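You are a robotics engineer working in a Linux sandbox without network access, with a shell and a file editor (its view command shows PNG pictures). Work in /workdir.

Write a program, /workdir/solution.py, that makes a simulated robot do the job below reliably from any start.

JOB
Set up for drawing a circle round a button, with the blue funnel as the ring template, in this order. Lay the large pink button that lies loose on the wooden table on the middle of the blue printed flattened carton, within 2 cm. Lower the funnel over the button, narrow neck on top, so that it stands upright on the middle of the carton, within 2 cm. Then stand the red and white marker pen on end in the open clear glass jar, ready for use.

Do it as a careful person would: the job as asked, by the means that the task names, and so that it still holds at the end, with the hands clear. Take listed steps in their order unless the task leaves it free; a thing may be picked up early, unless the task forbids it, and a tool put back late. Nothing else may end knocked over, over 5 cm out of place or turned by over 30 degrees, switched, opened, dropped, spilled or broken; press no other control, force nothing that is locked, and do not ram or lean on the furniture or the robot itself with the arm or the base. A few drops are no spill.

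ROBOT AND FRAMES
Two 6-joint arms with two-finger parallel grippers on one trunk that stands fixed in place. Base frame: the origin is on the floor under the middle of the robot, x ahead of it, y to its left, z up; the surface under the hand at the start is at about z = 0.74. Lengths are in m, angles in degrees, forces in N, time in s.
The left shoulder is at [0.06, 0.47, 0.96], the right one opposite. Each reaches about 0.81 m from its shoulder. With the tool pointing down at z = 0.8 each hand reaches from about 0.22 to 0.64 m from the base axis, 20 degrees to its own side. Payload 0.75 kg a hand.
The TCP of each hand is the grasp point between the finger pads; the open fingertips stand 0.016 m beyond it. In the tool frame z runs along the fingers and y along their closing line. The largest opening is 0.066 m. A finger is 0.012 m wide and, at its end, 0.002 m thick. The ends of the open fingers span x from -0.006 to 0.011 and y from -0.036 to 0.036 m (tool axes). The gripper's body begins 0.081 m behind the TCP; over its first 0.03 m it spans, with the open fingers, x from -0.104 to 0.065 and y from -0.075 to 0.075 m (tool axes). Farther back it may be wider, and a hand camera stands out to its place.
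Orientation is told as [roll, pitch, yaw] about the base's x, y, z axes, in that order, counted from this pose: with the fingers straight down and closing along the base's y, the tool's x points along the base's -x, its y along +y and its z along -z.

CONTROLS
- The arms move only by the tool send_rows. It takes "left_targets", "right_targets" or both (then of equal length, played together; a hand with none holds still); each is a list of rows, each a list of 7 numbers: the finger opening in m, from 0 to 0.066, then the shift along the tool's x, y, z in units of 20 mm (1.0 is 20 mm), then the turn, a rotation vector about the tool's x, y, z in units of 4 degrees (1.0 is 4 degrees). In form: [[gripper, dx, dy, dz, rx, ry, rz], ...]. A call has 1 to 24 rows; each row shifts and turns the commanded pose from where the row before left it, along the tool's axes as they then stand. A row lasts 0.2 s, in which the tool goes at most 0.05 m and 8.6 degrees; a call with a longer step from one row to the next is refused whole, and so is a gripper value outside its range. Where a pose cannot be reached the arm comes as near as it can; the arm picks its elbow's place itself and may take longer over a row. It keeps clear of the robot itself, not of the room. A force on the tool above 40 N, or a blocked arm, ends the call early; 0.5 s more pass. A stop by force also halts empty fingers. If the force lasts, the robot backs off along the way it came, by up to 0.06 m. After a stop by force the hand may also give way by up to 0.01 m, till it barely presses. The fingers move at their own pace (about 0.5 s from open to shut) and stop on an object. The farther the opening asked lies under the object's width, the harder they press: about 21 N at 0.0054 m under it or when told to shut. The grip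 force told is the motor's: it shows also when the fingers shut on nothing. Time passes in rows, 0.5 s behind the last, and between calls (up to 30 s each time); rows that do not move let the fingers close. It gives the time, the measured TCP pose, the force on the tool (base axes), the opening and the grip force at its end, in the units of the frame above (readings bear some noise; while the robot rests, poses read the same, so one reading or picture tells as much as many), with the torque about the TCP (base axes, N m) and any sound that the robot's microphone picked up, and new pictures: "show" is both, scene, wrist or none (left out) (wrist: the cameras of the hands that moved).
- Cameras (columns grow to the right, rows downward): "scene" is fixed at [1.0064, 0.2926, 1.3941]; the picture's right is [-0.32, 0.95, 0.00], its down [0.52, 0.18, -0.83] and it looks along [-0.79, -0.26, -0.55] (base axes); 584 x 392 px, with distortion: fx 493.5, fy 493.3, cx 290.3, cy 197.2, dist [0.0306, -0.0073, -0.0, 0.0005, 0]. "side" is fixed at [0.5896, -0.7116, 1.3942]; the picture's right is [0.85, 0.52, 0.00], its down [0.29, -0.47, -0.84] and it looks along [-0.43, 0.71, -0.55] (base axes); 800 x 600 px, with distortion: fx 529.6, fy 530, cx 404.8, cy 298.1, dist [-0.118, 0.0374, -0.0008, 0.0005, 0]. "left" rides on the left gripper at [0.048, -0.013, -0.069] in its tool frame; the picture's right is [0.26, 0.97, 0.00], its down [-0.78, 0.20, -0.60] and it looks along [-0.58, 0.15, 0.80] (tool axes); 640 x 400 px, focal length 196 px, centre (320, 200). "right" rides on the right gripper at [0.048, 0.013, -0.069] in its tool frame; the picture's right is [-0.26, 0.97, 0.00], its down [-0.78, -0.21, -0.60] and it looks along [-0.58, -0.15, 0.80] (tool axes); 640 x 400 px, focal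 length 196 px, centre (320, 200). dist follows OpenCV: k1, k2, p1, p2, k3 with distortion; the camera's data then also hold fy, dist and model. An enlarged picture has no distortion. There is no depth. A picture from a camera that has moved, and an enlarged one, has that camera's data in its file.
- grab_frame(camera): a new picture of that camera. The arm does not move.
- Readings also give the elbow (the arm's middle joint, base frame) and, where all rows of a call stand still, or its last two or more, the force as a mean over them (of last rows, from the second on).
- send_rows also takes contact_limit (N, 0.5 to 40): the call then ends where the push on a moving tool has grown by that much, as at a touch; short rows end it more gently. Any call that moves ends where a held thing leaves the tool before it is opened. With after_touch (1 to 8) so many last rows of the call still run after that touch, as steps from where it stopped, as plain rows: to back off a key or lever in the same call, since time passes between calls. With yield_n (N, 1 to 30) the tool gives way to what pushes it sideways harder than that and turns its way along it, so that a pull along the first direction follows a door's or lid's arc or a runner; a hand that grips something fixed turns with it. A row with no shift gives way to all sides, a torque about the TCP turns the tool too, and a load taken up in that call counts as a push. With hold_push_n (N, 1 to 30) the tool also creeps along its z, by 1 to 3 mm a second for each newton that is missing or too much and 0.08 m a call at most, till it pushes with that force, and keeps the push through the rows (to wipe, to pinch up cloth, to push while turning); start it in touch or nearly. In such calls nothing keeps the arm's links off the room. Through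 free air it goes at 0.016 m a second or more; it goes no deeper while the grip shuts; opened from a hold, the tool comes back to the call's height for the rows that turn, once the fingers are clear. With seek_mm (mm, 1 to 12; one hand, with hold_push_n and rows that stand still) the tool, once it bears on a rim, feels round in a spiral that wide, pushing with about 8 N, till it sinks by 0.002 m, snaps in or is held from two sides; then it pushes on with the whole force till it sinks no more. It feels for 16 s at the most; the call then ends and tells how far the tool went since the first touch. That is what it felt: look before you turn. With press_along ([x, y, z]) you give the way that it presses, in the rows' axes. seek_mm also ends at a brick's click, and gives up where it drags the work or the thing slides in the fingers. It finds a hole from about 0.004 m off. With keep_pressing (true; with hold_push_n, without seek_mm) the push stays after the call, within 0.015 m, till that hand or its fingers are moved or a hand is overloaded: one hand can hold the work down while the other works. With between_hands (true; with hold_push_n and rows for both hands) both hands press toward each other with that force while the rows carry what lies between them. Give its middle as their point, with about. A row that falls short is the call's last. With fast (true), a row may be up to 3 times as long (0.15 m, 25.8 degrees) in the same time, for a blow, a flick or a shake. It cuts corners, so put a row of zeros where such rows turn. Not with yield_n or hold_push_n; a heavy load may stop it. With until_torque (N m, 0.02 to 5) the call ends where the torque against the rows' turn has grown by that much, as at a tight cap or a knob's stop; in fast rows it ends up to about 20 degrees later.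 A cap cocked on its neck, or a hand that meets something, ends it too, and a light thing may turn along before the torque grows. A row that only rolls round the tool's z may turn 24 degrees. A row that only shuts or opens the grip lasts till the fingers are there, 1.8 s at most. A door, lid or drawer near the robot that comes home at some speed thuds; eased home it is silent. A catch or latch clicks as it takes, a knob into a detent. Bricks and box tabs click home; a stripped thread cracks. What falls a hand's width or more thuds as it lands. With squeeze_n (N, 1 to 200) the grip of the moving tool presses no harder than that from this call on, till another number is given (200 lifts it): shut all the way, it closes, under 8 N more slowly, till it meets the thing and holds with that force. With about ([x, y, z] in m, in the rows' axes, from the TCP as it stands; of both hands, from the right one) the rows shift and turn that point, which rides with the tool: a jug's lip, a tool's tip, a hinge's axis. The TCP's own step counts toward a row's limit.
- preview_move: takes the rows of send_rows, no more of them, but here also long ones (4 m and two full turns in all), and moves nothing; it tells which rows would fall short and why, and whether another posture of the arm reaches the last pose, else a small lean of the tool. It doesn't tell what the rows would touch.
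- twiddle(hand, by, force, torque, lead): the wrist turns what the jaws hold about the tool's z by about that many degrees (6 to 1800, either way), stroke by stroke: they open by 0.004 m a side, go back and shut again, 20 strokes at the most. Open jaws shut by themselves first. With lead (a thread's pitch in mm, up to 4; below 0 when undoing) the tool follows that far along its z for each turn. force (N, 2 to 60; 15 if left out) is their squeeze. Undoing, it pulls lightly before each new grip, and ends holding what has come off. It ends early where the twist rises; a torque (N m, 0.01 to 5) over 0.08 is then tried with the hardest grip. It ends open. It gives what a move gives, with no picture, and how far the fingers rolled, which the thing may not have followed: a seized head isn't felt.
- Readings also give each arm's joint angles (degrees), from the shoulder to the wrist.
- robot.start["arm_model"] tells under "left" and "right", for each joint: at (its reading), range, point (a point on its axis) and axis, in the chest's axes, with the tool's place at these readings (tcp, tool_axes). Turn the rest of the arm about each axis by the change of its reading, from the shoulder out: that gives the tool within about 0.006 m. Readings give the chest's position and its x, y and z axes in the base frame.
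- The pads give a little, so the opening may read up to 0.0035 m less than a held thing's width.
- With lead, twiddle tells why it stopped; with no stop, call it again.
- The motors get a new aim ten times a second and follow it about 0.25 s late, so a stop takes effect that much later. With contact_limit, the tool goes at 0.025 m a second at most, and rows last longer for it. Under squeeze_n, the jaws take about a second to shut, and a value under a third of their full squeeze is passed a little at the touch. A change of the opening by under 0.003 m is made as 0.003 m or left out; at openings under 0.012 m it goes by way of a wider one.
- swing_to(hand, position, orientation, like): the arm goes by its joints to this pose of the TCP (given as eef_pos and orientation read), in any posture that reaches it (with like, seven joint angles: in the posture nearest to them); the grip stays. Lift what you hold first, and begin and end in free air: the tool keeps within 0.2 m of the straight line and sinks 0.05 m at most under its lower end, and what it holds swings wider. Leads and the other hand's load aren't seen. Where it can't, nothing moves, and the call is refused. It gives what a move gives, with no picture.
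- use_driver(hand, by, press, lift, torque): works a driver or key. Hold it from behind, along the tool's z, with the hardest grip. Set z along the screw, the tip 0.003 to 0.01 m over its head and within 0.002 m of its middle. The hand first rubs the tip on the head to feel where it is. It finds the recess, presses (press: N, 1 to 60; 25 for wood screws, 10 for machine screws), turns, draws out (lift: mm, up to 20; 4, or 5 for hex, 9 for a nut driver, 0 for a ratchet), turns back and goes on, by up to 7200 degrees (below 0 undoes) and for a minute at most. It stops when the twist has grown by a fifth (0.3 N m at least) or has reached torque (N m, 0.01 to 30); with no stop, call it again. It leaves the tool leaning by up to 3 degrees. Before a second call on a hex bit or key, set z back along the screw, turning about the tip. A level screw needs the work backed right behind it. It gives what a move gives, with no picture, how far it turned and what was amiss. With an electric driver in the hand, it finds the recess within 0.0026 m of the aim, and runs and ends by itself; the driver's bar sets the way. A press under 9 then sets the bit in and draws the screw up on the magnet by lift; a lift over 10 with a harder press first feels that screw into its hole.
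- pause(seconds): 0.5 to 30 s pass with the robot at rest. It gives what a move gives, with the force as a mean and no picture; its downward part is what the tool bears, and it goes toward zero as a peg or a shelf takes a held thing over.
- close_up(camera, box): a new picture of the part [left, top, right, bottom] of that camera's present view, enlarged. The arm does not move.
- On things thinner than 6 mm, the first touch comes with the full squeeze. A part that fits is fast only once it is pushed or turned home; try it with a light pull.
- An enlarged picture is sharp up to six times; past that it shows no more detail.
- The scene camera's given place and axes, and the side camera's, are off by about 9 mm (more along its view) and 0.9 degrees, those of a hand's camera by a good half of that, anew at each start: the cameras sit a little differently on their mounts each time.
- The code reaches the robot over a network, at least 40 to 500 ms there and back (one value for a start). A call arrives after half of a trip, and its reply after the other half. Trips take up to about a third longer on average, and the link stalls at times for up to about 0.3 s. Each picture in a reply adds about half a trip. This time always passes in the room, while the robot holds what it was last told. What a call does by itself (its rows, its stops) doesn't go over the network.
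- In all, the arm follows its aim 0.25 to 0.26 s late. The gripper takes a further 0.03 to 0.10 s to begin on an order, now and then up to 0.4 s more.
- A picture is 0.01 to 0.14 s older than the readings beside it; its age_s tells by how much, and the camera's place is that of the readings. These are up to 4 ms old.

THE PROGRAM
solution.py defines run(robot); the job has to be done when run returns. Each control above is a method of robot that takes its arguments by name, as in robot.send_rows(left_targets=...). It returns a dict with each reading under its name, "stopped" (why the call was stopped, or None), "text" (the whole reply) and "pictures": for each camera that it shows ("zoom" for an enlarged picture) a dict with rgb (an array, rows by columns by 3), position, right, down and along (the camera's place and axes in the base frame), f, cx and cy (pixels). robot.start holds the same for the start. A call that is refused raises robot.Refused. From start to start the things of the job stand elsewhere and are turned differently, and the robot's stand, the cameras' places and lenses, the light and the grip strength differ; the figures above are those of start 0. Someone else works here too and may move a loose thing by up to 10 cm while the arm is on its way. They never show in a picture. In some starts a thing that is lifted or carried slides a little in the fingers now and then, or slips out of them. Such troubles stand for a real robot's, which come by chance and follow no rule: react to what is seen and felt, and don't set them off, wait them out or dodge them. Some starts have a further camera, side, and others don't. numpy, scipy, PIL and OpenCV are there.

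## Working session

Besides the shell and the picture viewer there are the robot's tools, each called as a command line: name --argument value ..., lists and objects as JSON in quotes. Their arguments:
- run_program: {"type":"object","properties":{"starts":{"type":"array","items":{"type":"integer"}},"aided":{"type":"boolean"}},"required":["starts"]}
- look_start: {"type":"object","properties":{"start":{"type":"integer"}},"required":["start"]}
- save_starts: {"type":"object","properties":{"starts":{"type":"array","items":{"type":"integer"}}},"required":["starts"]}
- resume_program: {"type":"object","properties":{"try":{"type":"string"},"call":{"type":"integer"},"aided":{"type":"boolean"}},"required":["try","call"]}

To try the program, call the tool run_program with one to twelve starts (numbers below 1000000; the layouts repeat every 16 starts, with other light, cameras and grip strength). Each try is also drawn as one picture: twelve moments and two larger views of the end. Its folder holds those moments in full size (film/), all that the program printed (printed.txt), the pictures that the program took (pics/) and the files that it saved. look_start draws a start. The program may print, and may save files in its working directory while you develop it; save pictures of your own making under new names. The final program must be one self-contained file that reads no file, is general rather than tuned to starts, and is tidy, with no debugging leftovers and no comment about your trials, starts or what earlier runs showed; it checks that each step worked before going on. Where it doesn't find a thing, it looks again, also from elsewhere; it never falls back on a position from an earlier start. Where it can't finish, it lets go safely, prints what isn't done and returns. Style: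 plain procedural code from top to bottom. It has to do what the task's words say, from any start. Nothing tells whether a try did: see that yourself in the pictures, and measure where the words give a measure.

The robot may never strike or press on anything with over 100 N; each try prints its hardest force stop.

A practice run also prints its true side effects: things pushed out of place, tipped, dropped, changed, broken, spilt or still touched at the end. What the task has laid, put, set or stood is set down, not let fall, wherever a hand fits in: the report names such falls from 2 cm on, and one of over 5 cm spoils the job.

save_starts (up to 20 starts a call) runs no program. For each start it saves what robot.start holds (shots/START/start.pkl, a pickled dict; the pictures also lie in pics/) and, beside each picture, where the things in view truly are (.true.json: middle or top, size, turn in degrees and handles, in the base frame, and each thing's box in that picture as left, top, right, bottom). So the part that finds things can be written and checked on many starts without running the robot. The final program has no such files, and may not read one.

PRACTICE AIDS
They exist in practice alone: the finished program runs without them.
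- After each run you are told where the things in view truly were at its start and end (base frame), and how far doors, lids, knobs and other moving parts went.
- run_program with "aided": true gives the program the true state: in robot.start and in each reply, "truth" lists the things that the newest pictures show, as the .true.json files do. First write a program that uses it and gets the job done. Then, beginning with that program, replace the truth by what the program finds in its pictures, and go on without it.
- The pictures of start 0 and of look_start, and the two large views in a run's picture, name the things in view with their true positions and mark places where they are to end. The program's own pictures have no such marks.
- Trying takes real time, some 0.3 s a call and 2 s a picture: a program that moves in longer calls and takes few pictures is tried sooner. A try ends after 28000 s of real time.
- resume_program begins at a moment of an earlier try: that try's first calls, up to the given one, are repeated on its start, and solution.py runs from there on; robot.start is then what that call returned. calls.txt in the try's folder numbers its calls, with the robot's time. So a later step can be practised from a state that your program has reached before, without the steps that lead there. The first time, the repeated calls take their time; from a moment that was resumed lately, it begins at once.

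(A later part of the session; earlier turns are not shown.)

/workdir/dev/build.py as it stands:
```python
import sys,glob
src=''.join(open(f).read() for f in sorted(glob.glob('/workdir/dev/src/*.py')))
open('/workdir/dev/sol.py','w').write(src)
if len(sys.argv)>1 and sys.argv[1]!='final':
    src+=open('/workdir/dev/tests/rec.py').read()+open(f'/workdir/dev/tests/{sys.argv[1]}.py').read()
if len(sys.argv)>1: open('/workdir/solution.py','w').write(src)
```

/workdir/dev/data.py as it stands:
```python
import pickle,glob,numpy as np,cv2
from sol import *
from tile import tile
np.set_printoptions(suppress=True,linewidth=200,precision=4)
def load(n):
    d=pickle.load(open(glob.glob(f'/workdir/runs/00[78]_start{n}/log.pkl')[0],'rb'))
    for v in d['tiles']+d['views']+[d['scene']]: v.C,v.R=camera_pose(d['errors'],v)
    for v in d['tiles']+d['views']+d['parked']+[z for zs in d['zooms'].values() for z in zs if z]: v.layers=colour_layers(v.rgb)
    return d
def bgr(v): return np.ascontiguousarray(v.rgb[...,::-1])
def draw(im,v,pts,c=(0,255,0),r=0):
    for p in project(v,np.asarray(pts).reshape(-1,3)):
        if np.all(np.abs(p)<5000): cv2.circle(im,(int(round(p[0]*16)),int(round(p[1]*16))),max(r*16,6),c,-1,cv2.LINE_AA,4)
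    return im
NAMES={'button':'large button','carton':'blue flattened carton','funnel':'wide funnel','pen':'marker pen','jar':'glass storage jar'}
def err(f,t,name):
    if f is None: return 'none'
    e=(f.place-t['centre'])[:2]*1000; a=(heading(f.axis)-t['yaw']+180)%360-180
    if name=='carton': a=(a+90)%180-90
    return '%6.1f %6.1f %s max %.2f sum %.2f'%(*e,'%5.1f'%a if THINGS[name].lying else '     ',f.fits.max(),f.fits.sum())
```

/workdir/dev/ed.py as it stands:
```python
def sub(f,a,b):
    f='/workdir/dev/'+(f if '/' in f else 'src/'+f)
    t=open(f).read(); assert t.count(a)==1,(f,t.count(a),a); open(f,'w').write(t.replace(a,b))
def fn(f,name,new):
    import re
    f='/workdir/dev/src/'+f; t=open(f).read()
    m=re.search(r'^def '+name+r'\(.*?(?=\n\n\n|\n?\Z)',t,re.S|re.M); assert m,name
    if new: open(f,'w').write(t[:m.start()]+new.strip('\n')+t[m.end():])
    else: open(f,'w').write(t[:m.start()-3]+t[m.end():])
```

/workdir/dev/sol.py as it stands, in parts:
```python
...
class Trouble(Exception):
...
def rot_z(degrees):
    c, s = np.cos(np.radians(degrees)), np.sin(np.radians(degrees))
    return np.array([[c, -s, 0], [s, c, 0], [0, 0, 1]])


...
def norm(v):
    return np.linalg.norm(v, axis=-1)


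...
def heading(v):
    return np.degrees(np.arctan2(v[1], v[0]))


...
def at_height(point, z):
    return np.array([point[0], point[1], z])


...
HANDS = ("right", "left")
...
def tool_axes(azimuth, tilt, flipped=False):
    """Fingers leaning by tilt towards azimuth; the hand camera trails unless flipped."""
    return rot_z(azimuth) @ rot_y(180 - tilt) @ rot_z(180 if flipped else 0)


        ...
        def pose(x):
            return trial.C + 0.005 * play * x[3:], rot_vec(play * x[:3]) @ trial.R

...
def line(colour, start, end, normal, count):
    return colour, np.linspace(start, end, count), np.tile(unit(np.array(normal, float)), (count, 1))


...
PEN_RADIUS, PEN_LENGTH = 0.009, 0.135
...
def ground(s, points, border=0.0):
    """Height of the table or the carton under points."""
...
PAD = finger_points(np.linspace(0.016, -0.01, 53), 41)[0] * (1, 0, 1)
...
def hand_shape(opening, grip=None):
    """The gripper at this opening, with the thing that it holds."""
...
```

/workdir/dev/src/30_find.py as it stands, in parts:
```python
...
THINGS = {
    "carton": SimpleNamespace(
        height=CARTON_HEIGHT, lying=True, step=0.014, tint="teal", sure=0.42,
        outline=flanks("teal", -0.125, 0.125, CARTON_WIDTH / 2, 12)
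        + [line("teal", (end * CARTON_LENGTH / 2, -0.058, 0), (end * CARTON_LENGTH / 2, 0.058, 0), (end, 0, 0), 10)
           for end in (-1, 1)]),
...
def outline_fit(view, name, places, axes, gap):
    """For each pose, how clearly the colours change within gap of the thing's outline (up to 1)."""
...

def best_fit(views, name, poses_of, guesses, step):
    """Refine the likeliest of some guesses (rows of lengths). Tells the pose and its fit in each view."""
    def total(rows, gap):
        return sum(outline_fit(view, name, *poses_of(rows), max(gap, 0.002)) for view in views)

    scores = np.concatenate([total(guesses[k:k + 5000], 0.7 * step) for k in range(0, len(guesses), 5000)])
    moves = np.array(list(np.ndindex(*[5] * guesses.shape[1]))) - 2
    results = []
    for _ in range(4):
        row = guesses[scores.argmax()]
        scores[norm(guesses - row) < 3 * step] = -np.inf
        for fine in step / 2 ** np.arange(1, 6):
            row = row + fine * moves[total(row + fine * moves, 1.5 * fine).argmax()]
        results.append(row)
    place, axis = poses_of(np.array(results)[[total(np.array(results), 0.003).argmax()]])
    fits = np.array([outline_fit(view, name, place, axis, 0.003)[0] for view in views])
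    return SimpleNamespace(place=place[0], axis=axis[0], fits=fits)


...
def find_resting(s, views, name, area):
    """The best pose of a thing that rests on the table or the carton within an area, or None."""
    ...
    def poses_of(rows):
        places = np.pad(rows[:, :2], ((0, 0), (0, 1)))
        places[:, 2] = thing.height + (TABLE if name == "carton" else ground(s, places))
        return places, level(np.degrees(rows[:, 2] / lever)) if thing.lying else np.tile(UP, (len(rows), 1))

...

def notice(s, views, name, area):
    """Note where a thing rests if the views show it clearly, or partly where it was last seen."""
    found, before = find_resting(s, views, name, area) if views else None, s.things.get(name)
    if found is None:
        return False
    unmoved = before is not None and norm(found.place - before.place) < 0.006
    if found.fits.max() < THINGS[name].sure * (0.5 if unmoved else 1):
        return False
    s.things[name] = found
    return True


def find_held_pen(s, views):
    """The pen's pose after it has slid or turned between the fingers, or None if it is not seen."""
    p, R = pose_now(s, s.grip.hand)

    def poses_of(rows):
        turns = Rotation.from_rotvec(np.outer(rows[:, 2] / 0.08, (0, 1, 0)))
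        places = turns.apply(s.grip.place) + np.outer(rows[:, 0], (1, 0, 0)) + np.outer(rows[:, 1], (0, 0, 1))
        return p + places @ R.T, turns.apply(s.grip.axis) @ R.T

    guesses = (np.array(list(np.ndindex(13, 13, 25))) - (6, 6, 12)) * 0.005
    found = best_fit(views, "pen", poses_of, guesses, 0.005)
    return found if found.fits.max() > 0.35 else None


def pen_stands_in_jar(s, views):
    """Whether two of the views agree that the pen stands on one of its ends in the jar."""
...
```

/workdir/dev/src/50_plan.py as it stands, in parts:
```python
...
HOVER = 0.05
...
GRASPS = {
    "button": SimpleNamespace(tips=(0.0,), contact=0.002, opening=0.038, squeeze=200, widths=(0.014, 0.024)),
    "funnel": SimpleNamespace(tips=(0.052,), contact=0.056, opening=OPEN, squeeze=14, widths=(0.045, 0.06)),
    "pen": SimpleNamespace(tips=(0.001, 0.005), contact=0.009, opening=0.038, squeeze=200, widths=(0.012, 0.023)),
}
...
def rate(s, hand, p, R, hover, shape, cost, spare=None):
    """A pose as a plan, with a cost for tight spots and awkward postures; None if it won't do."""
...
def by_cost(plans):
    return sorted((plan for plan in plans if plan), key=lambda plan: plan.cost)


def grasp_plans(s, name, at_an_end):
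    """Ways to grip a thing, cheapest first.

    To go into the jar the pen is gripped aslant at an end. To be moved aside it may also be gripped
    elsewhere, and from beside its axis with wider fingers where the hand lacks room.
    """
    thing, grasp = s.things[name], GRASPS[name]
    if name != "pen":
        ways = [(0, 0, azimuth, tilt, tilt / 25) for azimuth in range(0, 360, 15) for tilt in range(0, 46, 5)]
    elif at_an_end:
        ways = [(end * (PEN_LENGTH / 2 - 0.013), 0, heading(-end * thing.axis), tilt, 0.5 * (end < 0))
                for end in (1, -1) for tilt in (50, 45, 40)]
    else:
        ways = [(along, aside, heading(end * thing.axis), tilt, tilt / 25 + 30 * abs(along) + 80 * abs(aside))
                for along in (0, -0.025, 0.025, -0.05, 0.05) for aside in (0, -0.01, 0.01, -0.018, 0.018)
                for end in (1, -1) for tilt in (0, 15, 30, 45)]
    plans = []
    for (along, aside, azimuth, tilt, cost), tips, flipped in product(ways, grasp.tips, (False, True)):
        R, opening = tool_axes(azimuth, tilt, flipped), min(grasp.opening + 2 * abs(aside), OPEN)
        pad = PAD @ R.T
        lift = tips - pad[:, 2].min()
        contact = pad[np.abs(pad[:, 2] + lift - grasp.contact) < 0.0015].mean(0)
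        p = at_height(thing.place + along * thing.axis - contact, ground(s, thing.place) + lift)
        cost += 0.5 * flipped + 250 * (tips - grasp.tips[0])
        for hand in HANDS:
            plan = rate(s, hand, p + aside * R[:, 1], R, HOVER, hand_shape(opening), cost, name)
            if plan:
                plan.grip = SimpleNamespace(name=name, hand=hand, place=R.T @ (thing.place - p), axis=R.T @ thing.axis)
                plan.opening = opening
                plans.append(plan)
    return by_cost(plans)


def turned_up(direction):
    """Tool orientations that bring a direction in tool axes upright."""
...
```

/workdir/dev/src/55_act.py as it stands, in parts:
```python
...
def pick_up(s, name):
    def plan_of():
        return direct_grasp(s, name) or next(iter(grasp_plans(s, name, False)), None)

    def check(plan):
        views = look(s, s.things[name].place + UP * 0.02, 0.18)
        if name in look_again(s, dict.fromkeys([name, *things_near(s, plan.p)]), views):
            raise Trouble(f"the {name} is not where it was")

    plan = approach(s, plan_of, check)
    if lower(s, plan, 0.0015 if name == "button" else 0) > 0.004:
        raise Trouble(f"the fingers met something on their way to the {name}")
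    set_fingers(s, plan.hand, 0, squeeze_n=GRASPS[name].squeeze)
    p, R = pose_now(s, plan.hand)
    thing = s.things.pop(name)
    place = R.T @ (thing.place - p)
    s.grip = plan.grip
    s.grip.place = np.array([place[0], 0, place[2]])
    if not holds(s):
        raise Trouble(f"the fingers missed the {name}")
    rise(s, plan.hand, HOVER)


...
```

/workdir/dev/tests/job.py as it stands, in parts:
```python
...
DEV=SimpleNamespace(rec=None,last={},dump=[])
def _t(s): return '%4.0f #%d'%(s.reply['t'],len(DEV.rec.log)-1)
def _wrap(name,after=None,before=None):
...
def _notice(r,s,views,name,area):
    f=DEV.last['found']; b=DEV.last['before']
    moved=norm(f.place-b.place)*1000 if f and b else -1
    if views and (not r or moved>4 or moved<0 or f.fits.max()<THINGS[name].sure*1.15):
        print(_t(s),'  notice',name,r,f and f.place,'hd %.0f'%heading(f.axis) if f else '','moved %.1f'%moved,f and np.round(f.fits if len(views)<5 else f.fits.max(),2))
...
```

View /workdir/shots/1/pics/000_side.png

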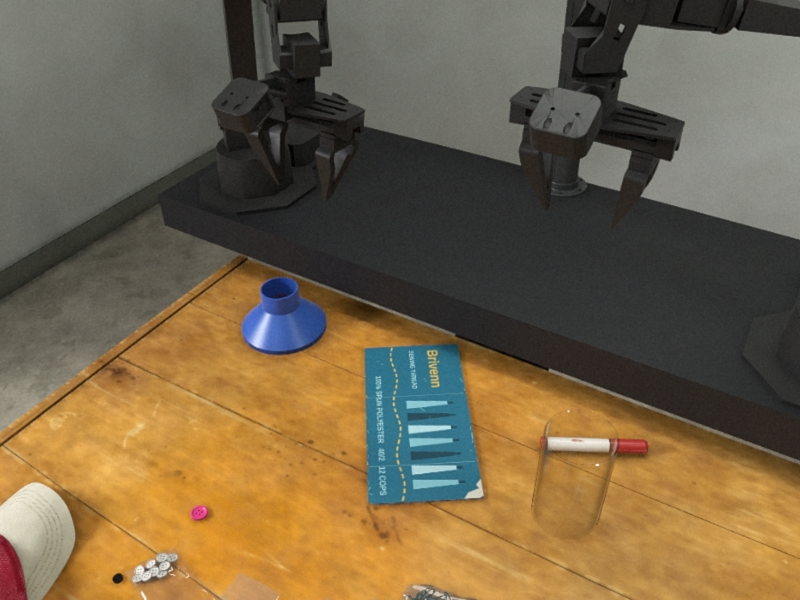

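View /workdir/runs/013_start33/film/11_381s.png

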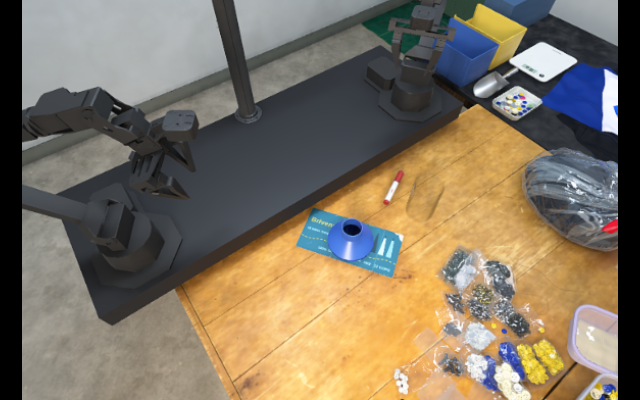

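```bash
cd /workdir/dev; export OMP_NUM_THREADS=1; cat > e1.py <<'E'
from ed import *
fn('50_plan.py','grasp_plans','''
def grasp_plans(s, name, at_an_end):
    """Ways to grip a thing, cheapest first.

    To go into the jar the pen is gripped aslant at an end. To be moved aside it may also be gripped
    elsewhere and, where the hand lacks room, askew: the closing fingers then turn it into line.
    """
    thing, grasp = s.things[name], GRASPS[name]
    if name != "pen":
        ways = [(0, azimuth, 0, tilt, tilt / 25) for azimuth in range(0, 360, 15) for tilt in range(0, 46, 5)]
    elif at_an_end:
        ways = [(end * (PEN_LENGTH / 2 - 0.013), heading(-end * thing.axis), 0, tilt, 0.5 * (end < 0))
                for end in (1, -1) for tilt in (50, 45, 40)]
    else:
        ways = [(along, heading(end * thing.axis), skew, tilt, tilt / 25 + 30 * abs(along) + abs(skew) / 20)
                for along in (0, -0.025, 0.025, -0.05, 0.05) for skew in range(-45, 46, 15)
                for end in (1, -1) for tilt in (0, 15, 30, 45)]
    plans = []
    for (along, azimuth, skew, tilt, cost), tips, flipped in product(ways, grasp.tips, (False, True)):
        R, opening = tool_axes(azimuth + skew, tilt, flipped), grasp.opening + 0.0006 * abs(skew)
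        pad = PAD @ R.T
        lift = tips - pad[:, 2].min()
        contact = pad[np.abs(pad[:, 2] + lift - grasp.contact) < 0.0015].mean(0)
        pinch, axis = thing.place + along * thing.axis, rot_z(skew) @ thing.axis
        p = at_height(pinch - contact, ground(s, thing.place) + lift)
        cost += 0.5 * flipped + 250 * (tips - grasp.tips[0])
        for hand in HANDS:
            grip = SimpleNamespace(name=name, hand=hand, place=R.T @ (pinch - along * axis - p), axis=R.T @ axis)
            plan = rate(s, hand, p, R, HOVER, hand_shape(opening, grip if skew else None), cost, name)
            if plan:
                plan.grip, plan.opening = grip, opening
                plans.append(plan)
    return by_cost(plans)
''')
sub('55_act.py','''    thing = s.things.pop(name)
    place = R.T @ (thing.place - p)
    s.grip = plan.grip
    s.grip.place = np.array([place[0], 0, place[2]])
''','''    del s.things[name]
    s.grip = plan.grip
    s.grip.place = R.T @ (plan.p + plan.R @ s.grip.place - p) * (1, 0, 1)
''')
E
python3 e1.py; python3 build.py; time python3 sim.py
```

```text
 0          0 ok   9s bR(top 6 x 42 n 19) fR(top 16 x 26 n 51) pL(top 26 x 26 n 64)cap
 1          0 ok   8s bR(top 6 x 33 n 23) fR(top 7 x 27 n 37) pL(top 17 x 27 n 50) pL(top 27 x 37 n 71)cap
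 2          0 ok   6s bR(top 6 x 39 n 21) fR(top 7 x 32 n 42) pL(top 32 x 34 n 55)cap
 3          0 ok   8s bR(top 6 x 54 n 19) fR(top 6 x 53 n 34) pL(top 9 x 48 n 36) pL(top 35 x 47 n 72)cap
 4          0 ok   10s bR(top 6 x 34 n 19) fR(top 6 x 29 n 49) pL(top 9 x 30 n 34) pL(top 29 x 38 n 65)cap
 5          0 ok   5s bR(top 8 x 36 n 25) fR(top 6 x 36 n 30) pL(top 35 x 34 n 60)plug
 6          0 ok   5s bR(top 6 x 31 n 26) fR(top 6 x 31 n 31) pL(top 29 x 34 n 56)plug
 7          0 ok   9s bR(top 6 x 40 n 20) fR(top 6 x 40 n 36) pL(top 6 x 31 n 17) pL(top 38 x 38 n 65)plug
 8          0 ok   9s bR(top 6 x 36 n 20) fR(top 6 x 29 n 39) pL(top 6 x 31 n 17) pL(top 32 x 38 n 61)plug
 9          0 ok   7s bR(top 6 x 40 n 21) fR(top 6 x 40 n 29) pL(top 27 x 36 n 55)cap
10          0 ok   13s bR(top 6 x 33 n 23) fR(top 6 x 33 n 38) pL(top 9 x 27 n 59) pL(top 27 x 38 n 74)plug
11          0 ok   5s bR(top 6 x 37 n 20) fR(top 6 x 37 n 34) pL(top 38 x 38 n 69)plug
12          0 ok   6s bR(top 6 x 32 n 24) fR(top 6 x 32 n 34) pL(top 32 x 37 n 53)plug
13          0 ok   8s bR(top 6 x 36 n 21) fR(top 6 x 36 n 30) pL(top 9 x 35 n 38) pL(top 29 x 38 n 59)cap
14          0 ok   10s bR(top 6 x 46 n 20) fR(top 6 x 46 n 34) pL(top 17 x 30 n 49) pL(top 32 x 38 n 52)cap
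15          0 ok   8s bR(top 6 x 39 n 21) fR(top 6 x 34 n 35) pL(top 29 x 40 n 62)cap
16 of 16
real	1m4.705s
user	2m1.003s
sys	0m0.108s
```

```bash
cd /workdir/dev; export OMP_NUM_THREADS=1; time timeout 570 python3 sim.py pen,jar,funnel,button,carton 1
```

```text
80 of 80
real	5m2.776s
user	9m53.978s
sys	0m0.198s
```

```bash
cd /workdir/dev; export OMP_NUM_THREADS=1; cat > e1.py <<'E'
from ed import *
sub('30_find.py','''    place, axis = poses_of(np.array(results)[[total(np.array(results), 0.003).argmax()]])
    fits = np.array([outline_fit(view, name, place, axis, 0.003)[0] for view in views])
    return SimpleNamespace(place=place[0], axis=axis[0], fits=fits)
''','''    places, axes = poses_of(np.array(results))
    return max((fitted(views, name, *pose) for pose in zip(places, axes)), key=lambda pose: pose.fits.sum())
''')
sub('30_find.py','''def best_fit(views''','''def fitted(views, name, place, axis):
    """A pose with its fit in each view."""
    fits = np.array([outline_fit(view, name, place[None], axis[None], 0.003)[0] for view in views])
    return SimpleNamespace(place=place, axis=axis, fits=fits)


def best_fit(views''')
sub('30_find.py','''Tells the pose and its fit in each view."""
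    def total''','''Tells the best pose."""
    def total''')
fn('30_find.py','notice','''
def notice(s, views, name, area):
    """Note where a thing rests if the views show it clearly, or partly where it was last seen."""
    found, needed = find_resting(s, views, name, area) if views else None, THINGS[name].sure
    if found is None:
        return False
    if name in s.things:
        before = fitted(views, name, s.things[name].place, s.things[name].axis)
        if norm(found.place - before.place) < 0.006:
            needed /= 2
        elif before.fits.sum() > 0.75 * found.fits.sum():
            found, needed = before, needed / 2
    if found.fits.max() < needed:
        return False
    s.things[name] = found
    return True
''')
sub('30_find.py','''    found = best_fit(views, "pen", poses_of, guesses, 0.005)
    return found if''','''    found = best_fit(views, "pen", poses_of, guesses, 0.005)
    before = fitted(views, "pen", p + R @ s.grip.place, R @ s.grip.axis)
    if before.fits.sum() > 0.85 * found.fits.sum():
        found = before
    return found if''')
sub('tests/job.py','''def _t(s)''','''_out=open('dev.txt','w'); _print=print
def print(*a):
    _print(*a,file=_out,flush=True)
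    if isinstance(a[0],str) and a[0][:4] in ('Tryi','Done','Not '): _print(*a)
def _t(s)''')
sub('tests/job.py','''    if views and (not r or moved>4''','''    if r and f is not s.things[name]: print(_t(s),'  KEPT',name,s.things[name].fits.round(2))
    if views and (not r or moved>4''')
E
python3 e1.py; python3 build.py job; python3 - <<'E'
import pickle
L=pickle.load(open('/workdir/runs/013_start40/log.pkl','rb'))
print(len(L)); print(L[-1][2].keys()); print(L[-1][2].get('truth'))
E
grep -n -i "held pen\|slipped\|carry" ../runs/013_start40/printed.txt
```

```text
398
dict_keys(['stopped', '3.18 times; it has an f, cx and cy of its own', 'truth'])
[{'name': 'large button', 'centre': [0.354, 0.093, 0.745], 'size': [0.021, 0.02, 0.004], 'yaw': 52.0, 'tilt': 0, 'foot_top_z': [0.744, 0.747]}, {'name': 'blue flattened carton', 'centre': [0.355, 0.089, 0.742], 'size': [0.279, 0.138, 0.004], 'yaw': -147.0, 'tilt': 0, 'foot_top_z': [0.74, 0.744]}, {'name': 'wide funnel', 'centre': [0.356, 0.089, 0.781], 'size': [0.13, 0.13, 0.075], 'yaw': 67.0, 'tilt': 0, 'foot_top_z': [0.744, 0.819]}, {'name': 'marker pen', 'centre': [0.479, 0.273, 0.812], 'size': [0.135, 0.02, 0.018], 'yaw': -55.0, 'tilt': 89, 'foot_top_z': [0.744, 0.879]}, {'name': 'glass storage jar', 'centre': [0.484, 0.284, 0.806], 'size': [0.08, 0.08, 0.131], 'yaw': -102.0, 'tilt': 0, 'foot_top_z': [0.74, 0.871]}]
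12: 184 #80   carry 8 top 50 room 76
32: 340 #189   carry 29 top 56 room 42
42: 406 #234   carry 6 top 50 room 47
43: 409 #243   held pen [-1.3773 -0.     -1.8829] turn 0.2 [0.53 0.7  0.85]
53: 473 #283   carry 46 top 256 room 26
66: 540 #334   carry 42 top 313 room 27
67: 552 #345   held pen [-2.2858  0.      1.9146] turn -6.2 [0.04 0.76 0.65]
68: 552 #345   carry 2 top 169 room 37
69: 559 #354   held pen [ 0.3151  0.     -0.7031] turn 4.1 [0.25 0.88 0.67]
70: 559 #354   carry 2 top 169 room 38
71: 565 #363   held pen [ 2.0074 -0.     -0.1636] turn -0.2 [0.09 0.87 0.62]
```

run_program --starts '[49,37,38,41,43,44,45,46,47]' --aided true

```text
start 49: the program ran to its end; ended at 471 s after 281 calls; force stops 0; side effects: none; picture: runs/014_start49/film.png
truly, at the start (base frame, m): large button middle [0.59, -0.127, 0.742], turned 8.0 degrees; blue flattened carton middle [0.321, 0.015, 0.742], turned 35.0 degrees; wide funnel middle [0.264, -0.257, 0.777], turned -43.0 degrees; marker pen middle [0.259, 0.238, 0.749], turned 117.0 degrees; glass storage jar middle [0.365, 0.242, 0.806], turned -21.0 degrees; bag of safety pins middle [0.556, 0.205, 0.747], turned 90.0 degrees
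truly, at the end (base frame, m): large button middle [0.323, 0.013, 0.745], turned 37.0 degrees; blue flattened carton middle [0.323, 0.012, 0.742], turned 35.0 degrees; wide funnel middle [0.323, 0.013, 0.781], turned -24.0 degrees; marker pen middle [0.367, 0.228, 0.812], turned -155.0 degrees; glass storage jar middle [0.365, 0.242, 0.806], turned -21.0 degrees
Done.

start 37: the program ran to its end; ended at 465 s after 213 calls; force stops 0; side effects: none; picture: runs/014_start37/film.png
truly, at the start (base frame, m): large button middle [0.609, -0.109, 0.742], turned -2.0 degrees; blue flattened carton middle [0.361, 0.104, 0.742], turned 171.0 degrees; wide funnel middle [0.451, -0.14, 0.777], turned -29.0 degrees; marker pen middle [0.344, 0.402, 0.749], turned -76.0 degrees; glass storage jar middle [0.489, 0.309, 0.806], turned 178.0 degrees
truly, at the end (base frame, m): large button middle [0.36, 0.106, 0.745], turned 22.0 degrees; blue flattened carton middle [0.36, 0.103, 0.742], turned 171.0 degrees; wide funnel middle [0.361, 0.105, 0.781], turned -4.0 degrees; marker pen middle [0.493, 0.301, 0.812], turned -62.0 degrees; glass storage jar middle [0.489, 0.309, 0.806], turned 178.0 degrees
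Done.

start 38: the program ran to its end; ended at 406 s after 230 calls; force stops 0; side effects: none; picture: runs/014_start38/film.png
truly, at the start (base frame, m): large button middle [0.585, -0.118, 0.742], turned 86.0 degrees; blue flattened carton middle [0.309, -0.008, 0.742], turned -118.0 degrees; wide funnel middle [0.341, -0.304, 0.777], turned -167.0 degrees; marker pen middle [0.336, 0.231, 0.749], turned 164.0 degrees; glass storage jar middle [0.472, 0.328, 0.806], turned -37.0 degrees
truly, at the end (base frame, m): large button middle [0.309, -0.008, 0.745], turned 115.0 degrees; blue flattened carton middle [0.309, -0.008, 0.742], turned -118.0 degrees; wide funnel middle [0.31, -0.007, 0.781], turned -137.0 degrees; marker pen middle [0.467, 0.319, 0.812], turned 62.0 degrees; glass storage jar middle [0.472, 0.328, 0.806], turned -37.0 degrees
Done.

start 41: the program ran to its end; ended at 437 s after 225 calls; force stops 0; side effects: none; picture: runs/014_start41/film.png
truly, at the start (base frame, m): large button middle [0.579, -0.198, 0.742], turned -4.0 degrees; blue flattened carton middle [0.394, -0.043, 0.742], turned -169.0 degrees; wide funnel middle [0.422, -0.323, 0.777], turned 69.0 degrees; marker pen middle [0.365, 0.208, 0.749], turned 0.0 degrees; glass storage jar middle [0.396, 0.283, 0.806], turned -162.0 degrees; bag of safety pins middle [0.656, 0.155, 0.747], turned 90.0 degrees
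truly, at the end (base frame, m): large button middle [0.397, -0.041, 0.745], turned 16.0 degrees; blue flattened carton middle [0.394, -0.043, 0.742], turned -169.0 degrees; wide funnel middle [0.392, -0.042, 0.781], turned 95.0 degrees; marker pen middle [0.402, 0.296, 0.811], turned 74.0 degrees; glass storage jar middle [0.396, 0.283, 0.806], turned -162.0 degrees
Done.

start 43: the program ran to its end; ended at 440 s after 280 calls; force stops 0; side effects: none; picture: runs/014_start43/film.png
truly, at the start (base frame, m): large button middle [0.561, -0.066, 0.742], turned -133.0 degrees; blue flattened carton middle [0.371, 0.09, 0.742], turned 18.0 degrees; wide funnel middle [0.423, -0.157, 0.777], turned -123.0 degrees; marker pen middle [0.374, 0.299, 0.749], turned 17.0 degrees; glass storage jar middle [0.533, 0.327, 0.806], turned -165.0 degrees; bag of safety pins middle [0.606, 0.155, 0.747], turned 90.0 degrees; bag of white labels middle [0.629, 0.162, 0.751], turned 90.0 degrees
truly, at the end (base frame, m): large button middle [0.371, 0.087, 0.745], turned -101.0 degrees; blue flattened carton middle [0.371, 0.09, 0.742], turned 18.0 degrees; wide funnel middle [0.371, 0.09, 0.781], turned -104.0 degrees; marker pen middle [0.536, 0.321, 0.812], turned -61.0 degrees; glass storage jar middle [0.533, 0.327, 0.806], turned -166.0 degrees
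Trying again: stopped in row 8 (left hand): the held thing left the tool; the commanded pose is now the measured one
Done.

start 44: the program ran to its end; ended at 593 s after 371 calls; force stops 0; side effects: none; picture: runs/014_start44/film.png
truly, at the start (base frame, m): large button middle [0.606, -0.146, 0.742], turned 58.0 degrees; blue flattened carton middle [0.317, 0.136, 0.742], turned -1.0 degrees; wide funnel middle [0.451, -0.281, 0.777], turned 8.0 degrees; marker pen middle [0.371, 0.31, 0.749], turned -70.0 degrees; glass storage jar middle [0.539, 0.373, 0.806], turned 40.0 degrees; bag of safety pins middle [0.606, 0.205, 0.747], turned 90.0 degrees; bag of white labels middle [0.629, 0.212, 0.751], turned 90.0 degrees
truly, at the end (base frame, m): large button middle [0.318, 0.134, 0.745], turned -140.0 degrees; blue flattened carton middle [0.317, 0.136, 0.742], turned 0.0 degrees; wide funnel middle [0.317, 0.136, 0.781], turned 91.0 degrees; marker pen middle [0.543, 0.366, 0.812], turned -50.0 degrees; glass storage jar middle [0.539, 0.373, 0.806], turned 40.0 degrees
Trying again: stopped in row 19 (right hand): the held thing left the tool; the commanded pose is now the measured one
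Trying again: stopped in row 9 (right hand): the held thing left the tool; the commanded pose is now the measured one
Trying again: stopped in row 8 (left hand): the held thing left the tool; the commanded pose is now the measured one
Done.

start 45: the program ran to its end; ended at 476 s after 271 calls; force stops 0; side effects: none; picture: runs/014_start45/film.png
truly, at the start (base frame, m): large button middle [0.576, -0.105, 0.742], turned 116.0 degrees; blue flattened carton middle [0.361, 0.077, 0.742], turned 33.0 degrees; wide funnel middle [0.422, -0.149, 0.777], turned -50.0 degrees; marker pen middle [0.348, 0.28, 0.749], turned 163.0 degrees; glass storage jar middle [0.525, 0.303, 0.806], turned 89.0 degrees; bag of safety pins middle [0.656, 0.205, 0.747], turned 90.0 degrees
truly, at the end (base frame, m): large button middle [0.364, 0.077, 0.745], turned 142.0 degrees; blue flattened carton middle [0.366, 0.074, 0.742], turned 33.0 degrees; wide funnel middle [0.365, 0.077, 0.781], turned -26.0 degrees; marker pen middle [0.53, 0.309, 0.812], turned 60.0 degrees; glass storage jar middle [0.525, 0.303, 0.806], turned 89.0 degrees
Done.

start 46: the program ran to its end; ended at 546 s after 321 calls; force stops 0; side effects: none; picture: runs/014_start46/film.png
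truly, at the start (base frame, m): large button middle [0.634, -0.147, 0.742], turned -172.0 degrees; blue flattened carton middle [0.457, -0.004, 0.742], turned -120.0 degrees; wide funnel middle [0.453, -0.264, 0.777], turned -62.0 degrees; marker pen middle [0.299, 0.264, 0.749], turned -9.0 degrees; glass storage jar middle [0.448, 0.292, 0.806], turned 121.0 degrees
truly, at the end (base frame, m): large button middle [0.457, -0.004, 0.745], turned -153.0 degrees; blue flattened carton middle [0.457, -0.004, 0.742], turned -120.0 degrees; wide funnel middle [0.461, -0.002, 0.781], turned -44.0 degrees; marker pen middle [0.444, 0.285, 0.812], turned -76.0 degrees; glass storage jar middle [0.448, 0.292, 0.806], turned 121.0 degrees
Trying again: stopped in row 9 (right hand): the held thing left the tool; the commanded pose is now the measured one
Done.

start 47: the program ran to its end; ended at 375 s after 214 calls; force stops 0; side effects: none; picture: runs/014_start47/film.png
truly, at the start (base frame, m): large button middle [0.577, -0.097, 0.742], turned 139.0 degrees; blue flattened carton middle [0.391, 0.003, 0.742], turned -30.0 degrees; wide funnel middle [0.338, -0.236, 0.777], turned -169.0 degrees; marker pen middle [0.395, 0.361, 0.749], turned -108.0 degrees; glass storage jar middle [0.517, 0.238, 0.806], turned 165.0 degrees
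truly, at the end (base frame, m): large button middle [0.392, -0.001, 0.745], turned 158.0 degrees; blue flattened carton middle [0.392, -0.002, 0.742], turned -31.0 degrees; wide funnel middle [0.394, -0.001, 0.781], turned -154.0 degrees; marker pen middle [0.529, 0.246, 0.812], turned 74.0 degrees; glass storage jar middle [0.517, 0.238, 0.806], turned 165.0 degrees
Done.
```

```bash
cd /workdir; cut -c1-190 runs/014_start44/dev.txt; echo; grep -h "KEPT\|SEARCH\|held pen\|in jar" runs/014_start{49,37,38,41,43,45,46,47}/dev.txt | cut -c1-150
```

```text
misfit 0.0003 matches 14 [ 0.9 -0.   0.3 -2.  -3.  -3.1] [-0.1  0.2  0.1 -0.6  0.8 -0.1]
 118 #48   notice carton True [0.3176 0.1367 0.744 ] hd 180 moved -1.0 0.93
 118 #48   notice button True [ 0.6085 -0.1445  0.74  ] hd 0 moved -1.0 1.0
 118 #48   notice funnel True [ 0.454  -0.2807  0.74  ] hd 0 moved -1.0 1.0
 118 #48   notice pen True [0.3723 0.3123 0.749 ] hd -70 moved -1.0 0.97
 118 #48   notice jar True [0.5389 0.3748 0.74  ] hd 0 moved -1.0 0.77
 144 #65 NEXT button button 405.0 funnel 439.1
 168 #73 lower right p [ 0.6065 -0.1455  0.7579] az 30 tilt 30 flip 0 cost 1.9
       20:(2.7 0.4 2.7|5) 12:(2.1 0.1 2.6|5) 5:(-0.1 -0.3 0.0|5) -1:(-0.4 -0.4 0.9|8) left -0.6
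 179 #80   fingers 0 0.0194 29.6 [ 0.6088 -0.1495  0.7579]
 184 #82   carry 12 top 50 room 44
Trying again: stopped in row 19 (right hand): the held thing left the tool; the commanded pose is now the measured one
 191 #84   fingers 0.038 0.038 0.1 [0.4087 0.0767 0.8066]
 201 #97   SEARCH button
 201 #110   notice button True [0.4343 0.036  0.74  ] hd 0 moved -1.0 1.0
 201 #115 NEXT button button 155.1 funnel 439.4
 232 #123 lower left p [0.4358 0.0342 0.756 ] az -45 tilt 0 flip 0 cost 1.0
       20:(0.2 1.3 4.0|4) 12:(0.5 1.0 2.5|5) 5:(0.8 0.7 1.5|5) -2:(0.6 0.8 1.5|6) left -0.0
 246 #130   fingers 0 0.0195 29.8 [0.4361 0.0329 0.7559]
 251 #132   carry 19 top 50 room 70
 256 #137 lower left p [0.3205 0.1341 0.76  ] az -50 tilt 0 flip 0 cost 0.6
       20:(0.0 -0.5 1.2|6) 12:(-1.2 1.2 -0.7|6) 5:(0.4 -0.3 0.3|5) -0:(0.7 -0.6 0.9|5) left 0.9
 269 #144   fingers 0.038 0.0374 0.1 [0.3209 0.1342 0.7605]
 281 #163 NEXT funnel button 3.3 funnel 439.7
 305 #171 lower right p [ 0.4515 -0.2788  0.8099] az -30 tilt 25 flip 0 cost 1.6
       20:(0.5 -0.2 0.8|7) 12:(-0.2 0.1 0.3|6) 5:(-0.3 -0.9 -0.5|6) 0:(-0.7 -1.2 -1.3|6) left -1.3
 318 #178   fingers 0 0.0556 11.6 [ 0.4508 -0.2799  0.808 ]
Trying again: stopped in row 9 (right hand): the held thing left the tool; the commanded pose is now the measured one
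 322 #180   fingers 0.066 0.0657 0.0 [ 0.4487 -0.2805  0.8539]
 334 #188   SEARCH funnel
 334 #201   notice funnel True [ 0.4508 -0.2835  0.74  ] hd 0 moved -1.0 1.0
 334 #211 NEXT funnel button 2.9 funnel 441.5
 366 #219 lower right p [ 0.4482 -0.2818  0.8099] az -30 tilt 25 flip 0 cost 1.6
       20:(-0.8 -0.5 -0.1|6) 12:(-0.2 0.2 -0.1|6) 5:(-0.3 0.2 -0.5|6) 0:(-0.2 0.5 0.7|6) left 0.7
 379 #226   fingers 0 0.0555 11.7 [ 0.4487 -0.2818  0.8096]
 384 #228   carry 23 top 52 room 63
 393 #234 lower right p [0.3168 0.1357 0.8136] az 50 tilt 25 flip 0 cost 0.8
       20:(0.6 0.7 1.1|5) 12:(0.3 0.1 1.3|5) 5:(0.2 0.5 1.2|5) 0:(-0.2 -0.1 0.9|5) left 0.9
 405 #241   fingers 0.066 0.0658 0.0 [0.3163 0.1349 0.811 ]
 419 #255   notice button False [0.4052 0.2688 0.74  ] hd 0 moved 159.0 [ 0.    0.12 -0.  ]
 419 #260 NEXT pen button 3.2 funnel 1.7
 441 #268 lower left p [0.3509 0.369  0.7537] az -70 tilt 45 flip 1 cost 1.7
       20:(1.1 0.7 -0.2|9) 12:(0.9 0.8 -0.5|9) 5:(0.4 1.0 -0.2|10) 0:(0.0 0.7 -0.3|11) left -0.3
 454 #275   fingers 0 0.0157 29.9 [0.3514 0.3691 0.7533]
Trying again: stopped in row 8 (left hand): the held thing left the tool; the commanded pose is now the measured one
 459 #277   fingers 0.038 0.038 0.0 [0.3471 0.3681 0.801 ]
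 470 #290   notice button False None  moved -1.0 None
   in jar [0.5656 0.3976 0.8115] axis [0.0379 0.     0.9993] [0.   0.   0.02]
   in jar [0.5614 0.4077 0.8112] axis [-0.0412 -0.0789 -0.996 ] [0.   0.03 0.04]
 484 #300   SEARCH pen
 484 #312   notice pen True [0.3659 0.3189 0.749 ] hd -71 moved -1.0 1.0
 484 #312 NEXT pen button 3.6 funnel 1.4
 507 #320 lower left p [0.3455 0.3757 0.7537] az -70 tilt 45 flip 1 cost 1.7
       20:(0.4 0.6 0.4|9) 12:(1.0 0.2 0.5|8) 5:(0.2 0.2 0.1|9) 0:(-0.1 0.1 -0.2|10) left -0.2
 520 #327   fingers 0 0.0156 30.1 [0.3466 0.3759 0.7533]
 524 #329   carry 42 top 227 room 32
 540 #340   held pen [-1.0231  0.      5.3609] turn -3.4 [0.96 0.5  0.28]
 540 #340 lower left p [0.5399 0.3731 0.8773] az -50 tilt 42 flip 0 cost 3.0
       20:(-0.8 -0.3 0.4|7) 12:(-0.0 -0.3 0.4|6) 5:(0.2 -0.5 0.1|6) 0:(-0.5 -0.7 1.0|7) left 1.0
 562 #350   fingers 0.029 0.0286 0.0 [0.5385 0.3729 0.8779]
 576 #364   notice button False None  moved -1.0 None
   in jar [0.5109 0.3966 0.8114] axis [-0.043   0.0447  0.9981] [0.79 0.   0.  ]
   in jar [0.542  0.3682 0.8115] axis [-0.0052 -0.0034 -1.    ] [0.94 0.95 0.68]
 591 #371 NEXT None button 4.3 funnel 1.7
Done.

 334 #182   held pen [ 0.  0. -0.] turn 0.0 [0.59 0.62 0.59]
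 341 #191   held pen [ 0. -0.  0.] turn 0.0 [0.66 0.66 0.6 ]
 347 #200   held pen [-0.  0.  0.] turn -0.0 [0.62 0.51 0.58]
 422 #251   held pen [-0. -0. -0.] turn -0.0 [0.95 0.73 0.4 ]
   in jar [0.3704 0.2267 0.8113] axis [ 0.0498 -0.0533  0.9973] [0.24 0.2  0.2 ]
   in jar [0.3711 0.2265 0.8115] axis [-0.0086 -0.0017 -1.    ] [0.98 0.98 0.51]
 398 #183   held pen [ 2.545  -0.      1.4126] turn 0.4 [0.74 0.82 0.31]
   in jar [0.4589 0.3287 0.8114] axis [-0.0378  0.0378  0.9986] [0.79 0.   0.  ]
   in jar [0.489  0.3033 0.8115] axis [-0.0069 -0.0052 -1.    ] [0.93 0.8  0.32]
 265 #131   KEPT pen [0.   0.39 0.29]
 342 #178   KEPT jar [ 0.77 -0.28  0.  ]
 342 #182   held pen [ 5.3011 -0.      6.7373] turn -3.0 [0.58 0.44 0.34]
 347 #191   held pen [0. 0. 0.] turn 0.0 [0.67 0.28 0.33]
 352 #200   held pen [-0. -0. -0.] turn 0.0 [0.74 0.18 0.27]
   in jar [0.4656 0.3087 0.8111] axis [0.0257 0.1011 0.9945] [ 0.61  0.2  -0.03]
   in jar [0.4706 0.3181 0.8115] axis [-0.0155 -0.0034 -0.9999] [0.51 0.98 0.6 ]
 376 #194   held pen [-0. -0. -0.] turn 0.0 [0.81 0.7  0.75]
   in jar [0.4016 0.2965 0.8115] axis [-0.0069 -0.0052  1.    ] [0.93 0.92 0.54]
   in jar [0.566  0.3444 0.8108] axis [-0.0613 -0.1346  0.989 ] [0.   0.   0.02]
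   in jar [0.5322 0.3554 0.8107] axis [ 0.1158  0.0954 -0.9887] [0.   0.1  0.02]
 335 #200   SEARCH pen
 387 #241   held pen [ 5.5611 -0.      8.6551] turn 6.0 [0.95 0.56 0.07]
 393 #250   held pen [ 0. -0.  0.] turn 0.0 [0.89 0.59 0.22]
   in jar [0.5169 0.3289 0.8115] axis [-0.0241  0.0224  0.9995] [0.75 0.   0.01]
   in jar [0.5387 0.3161 0.8115] axis [-0.0069 -0.0069 -1.    ] [0.86 0.85 0.82]
 342 #186   held pen [-0. -0.  0.] turn 0.0 [0.43 0.6  0.84]
 423 #240   held pen [ 0.  0. -0.] turn -0.0 [0.84 0.54 0.38]
   in jar [0.5283 0.3104 0.8115] axis [0.0069 0.     1.    ] [0.56 0.89 0.78]
 268 #136   SEARCH funnel
 408 #236   held pen [ 0. -0.  0.] turn -0.0 [0.88 0.57 0.55]
 490 #290   held pen [0. 0. 0.] turn 0.0 [0.85 0.94 0.5 ]
   in jar [0.443  0.2867 0.8115] axis [-0.0017  0.0155  0.9999] [0.98 0.76 0.55]
 327 #184   held pen [-2.6562  0.     -1.0938] turn -0.0 [0.83 0.56 0.41]
   in jar [0.5274 0.25   0.8115] axis [ 0.0017 -0.0138  0.9999] [0.61 0.76 0.35]
```

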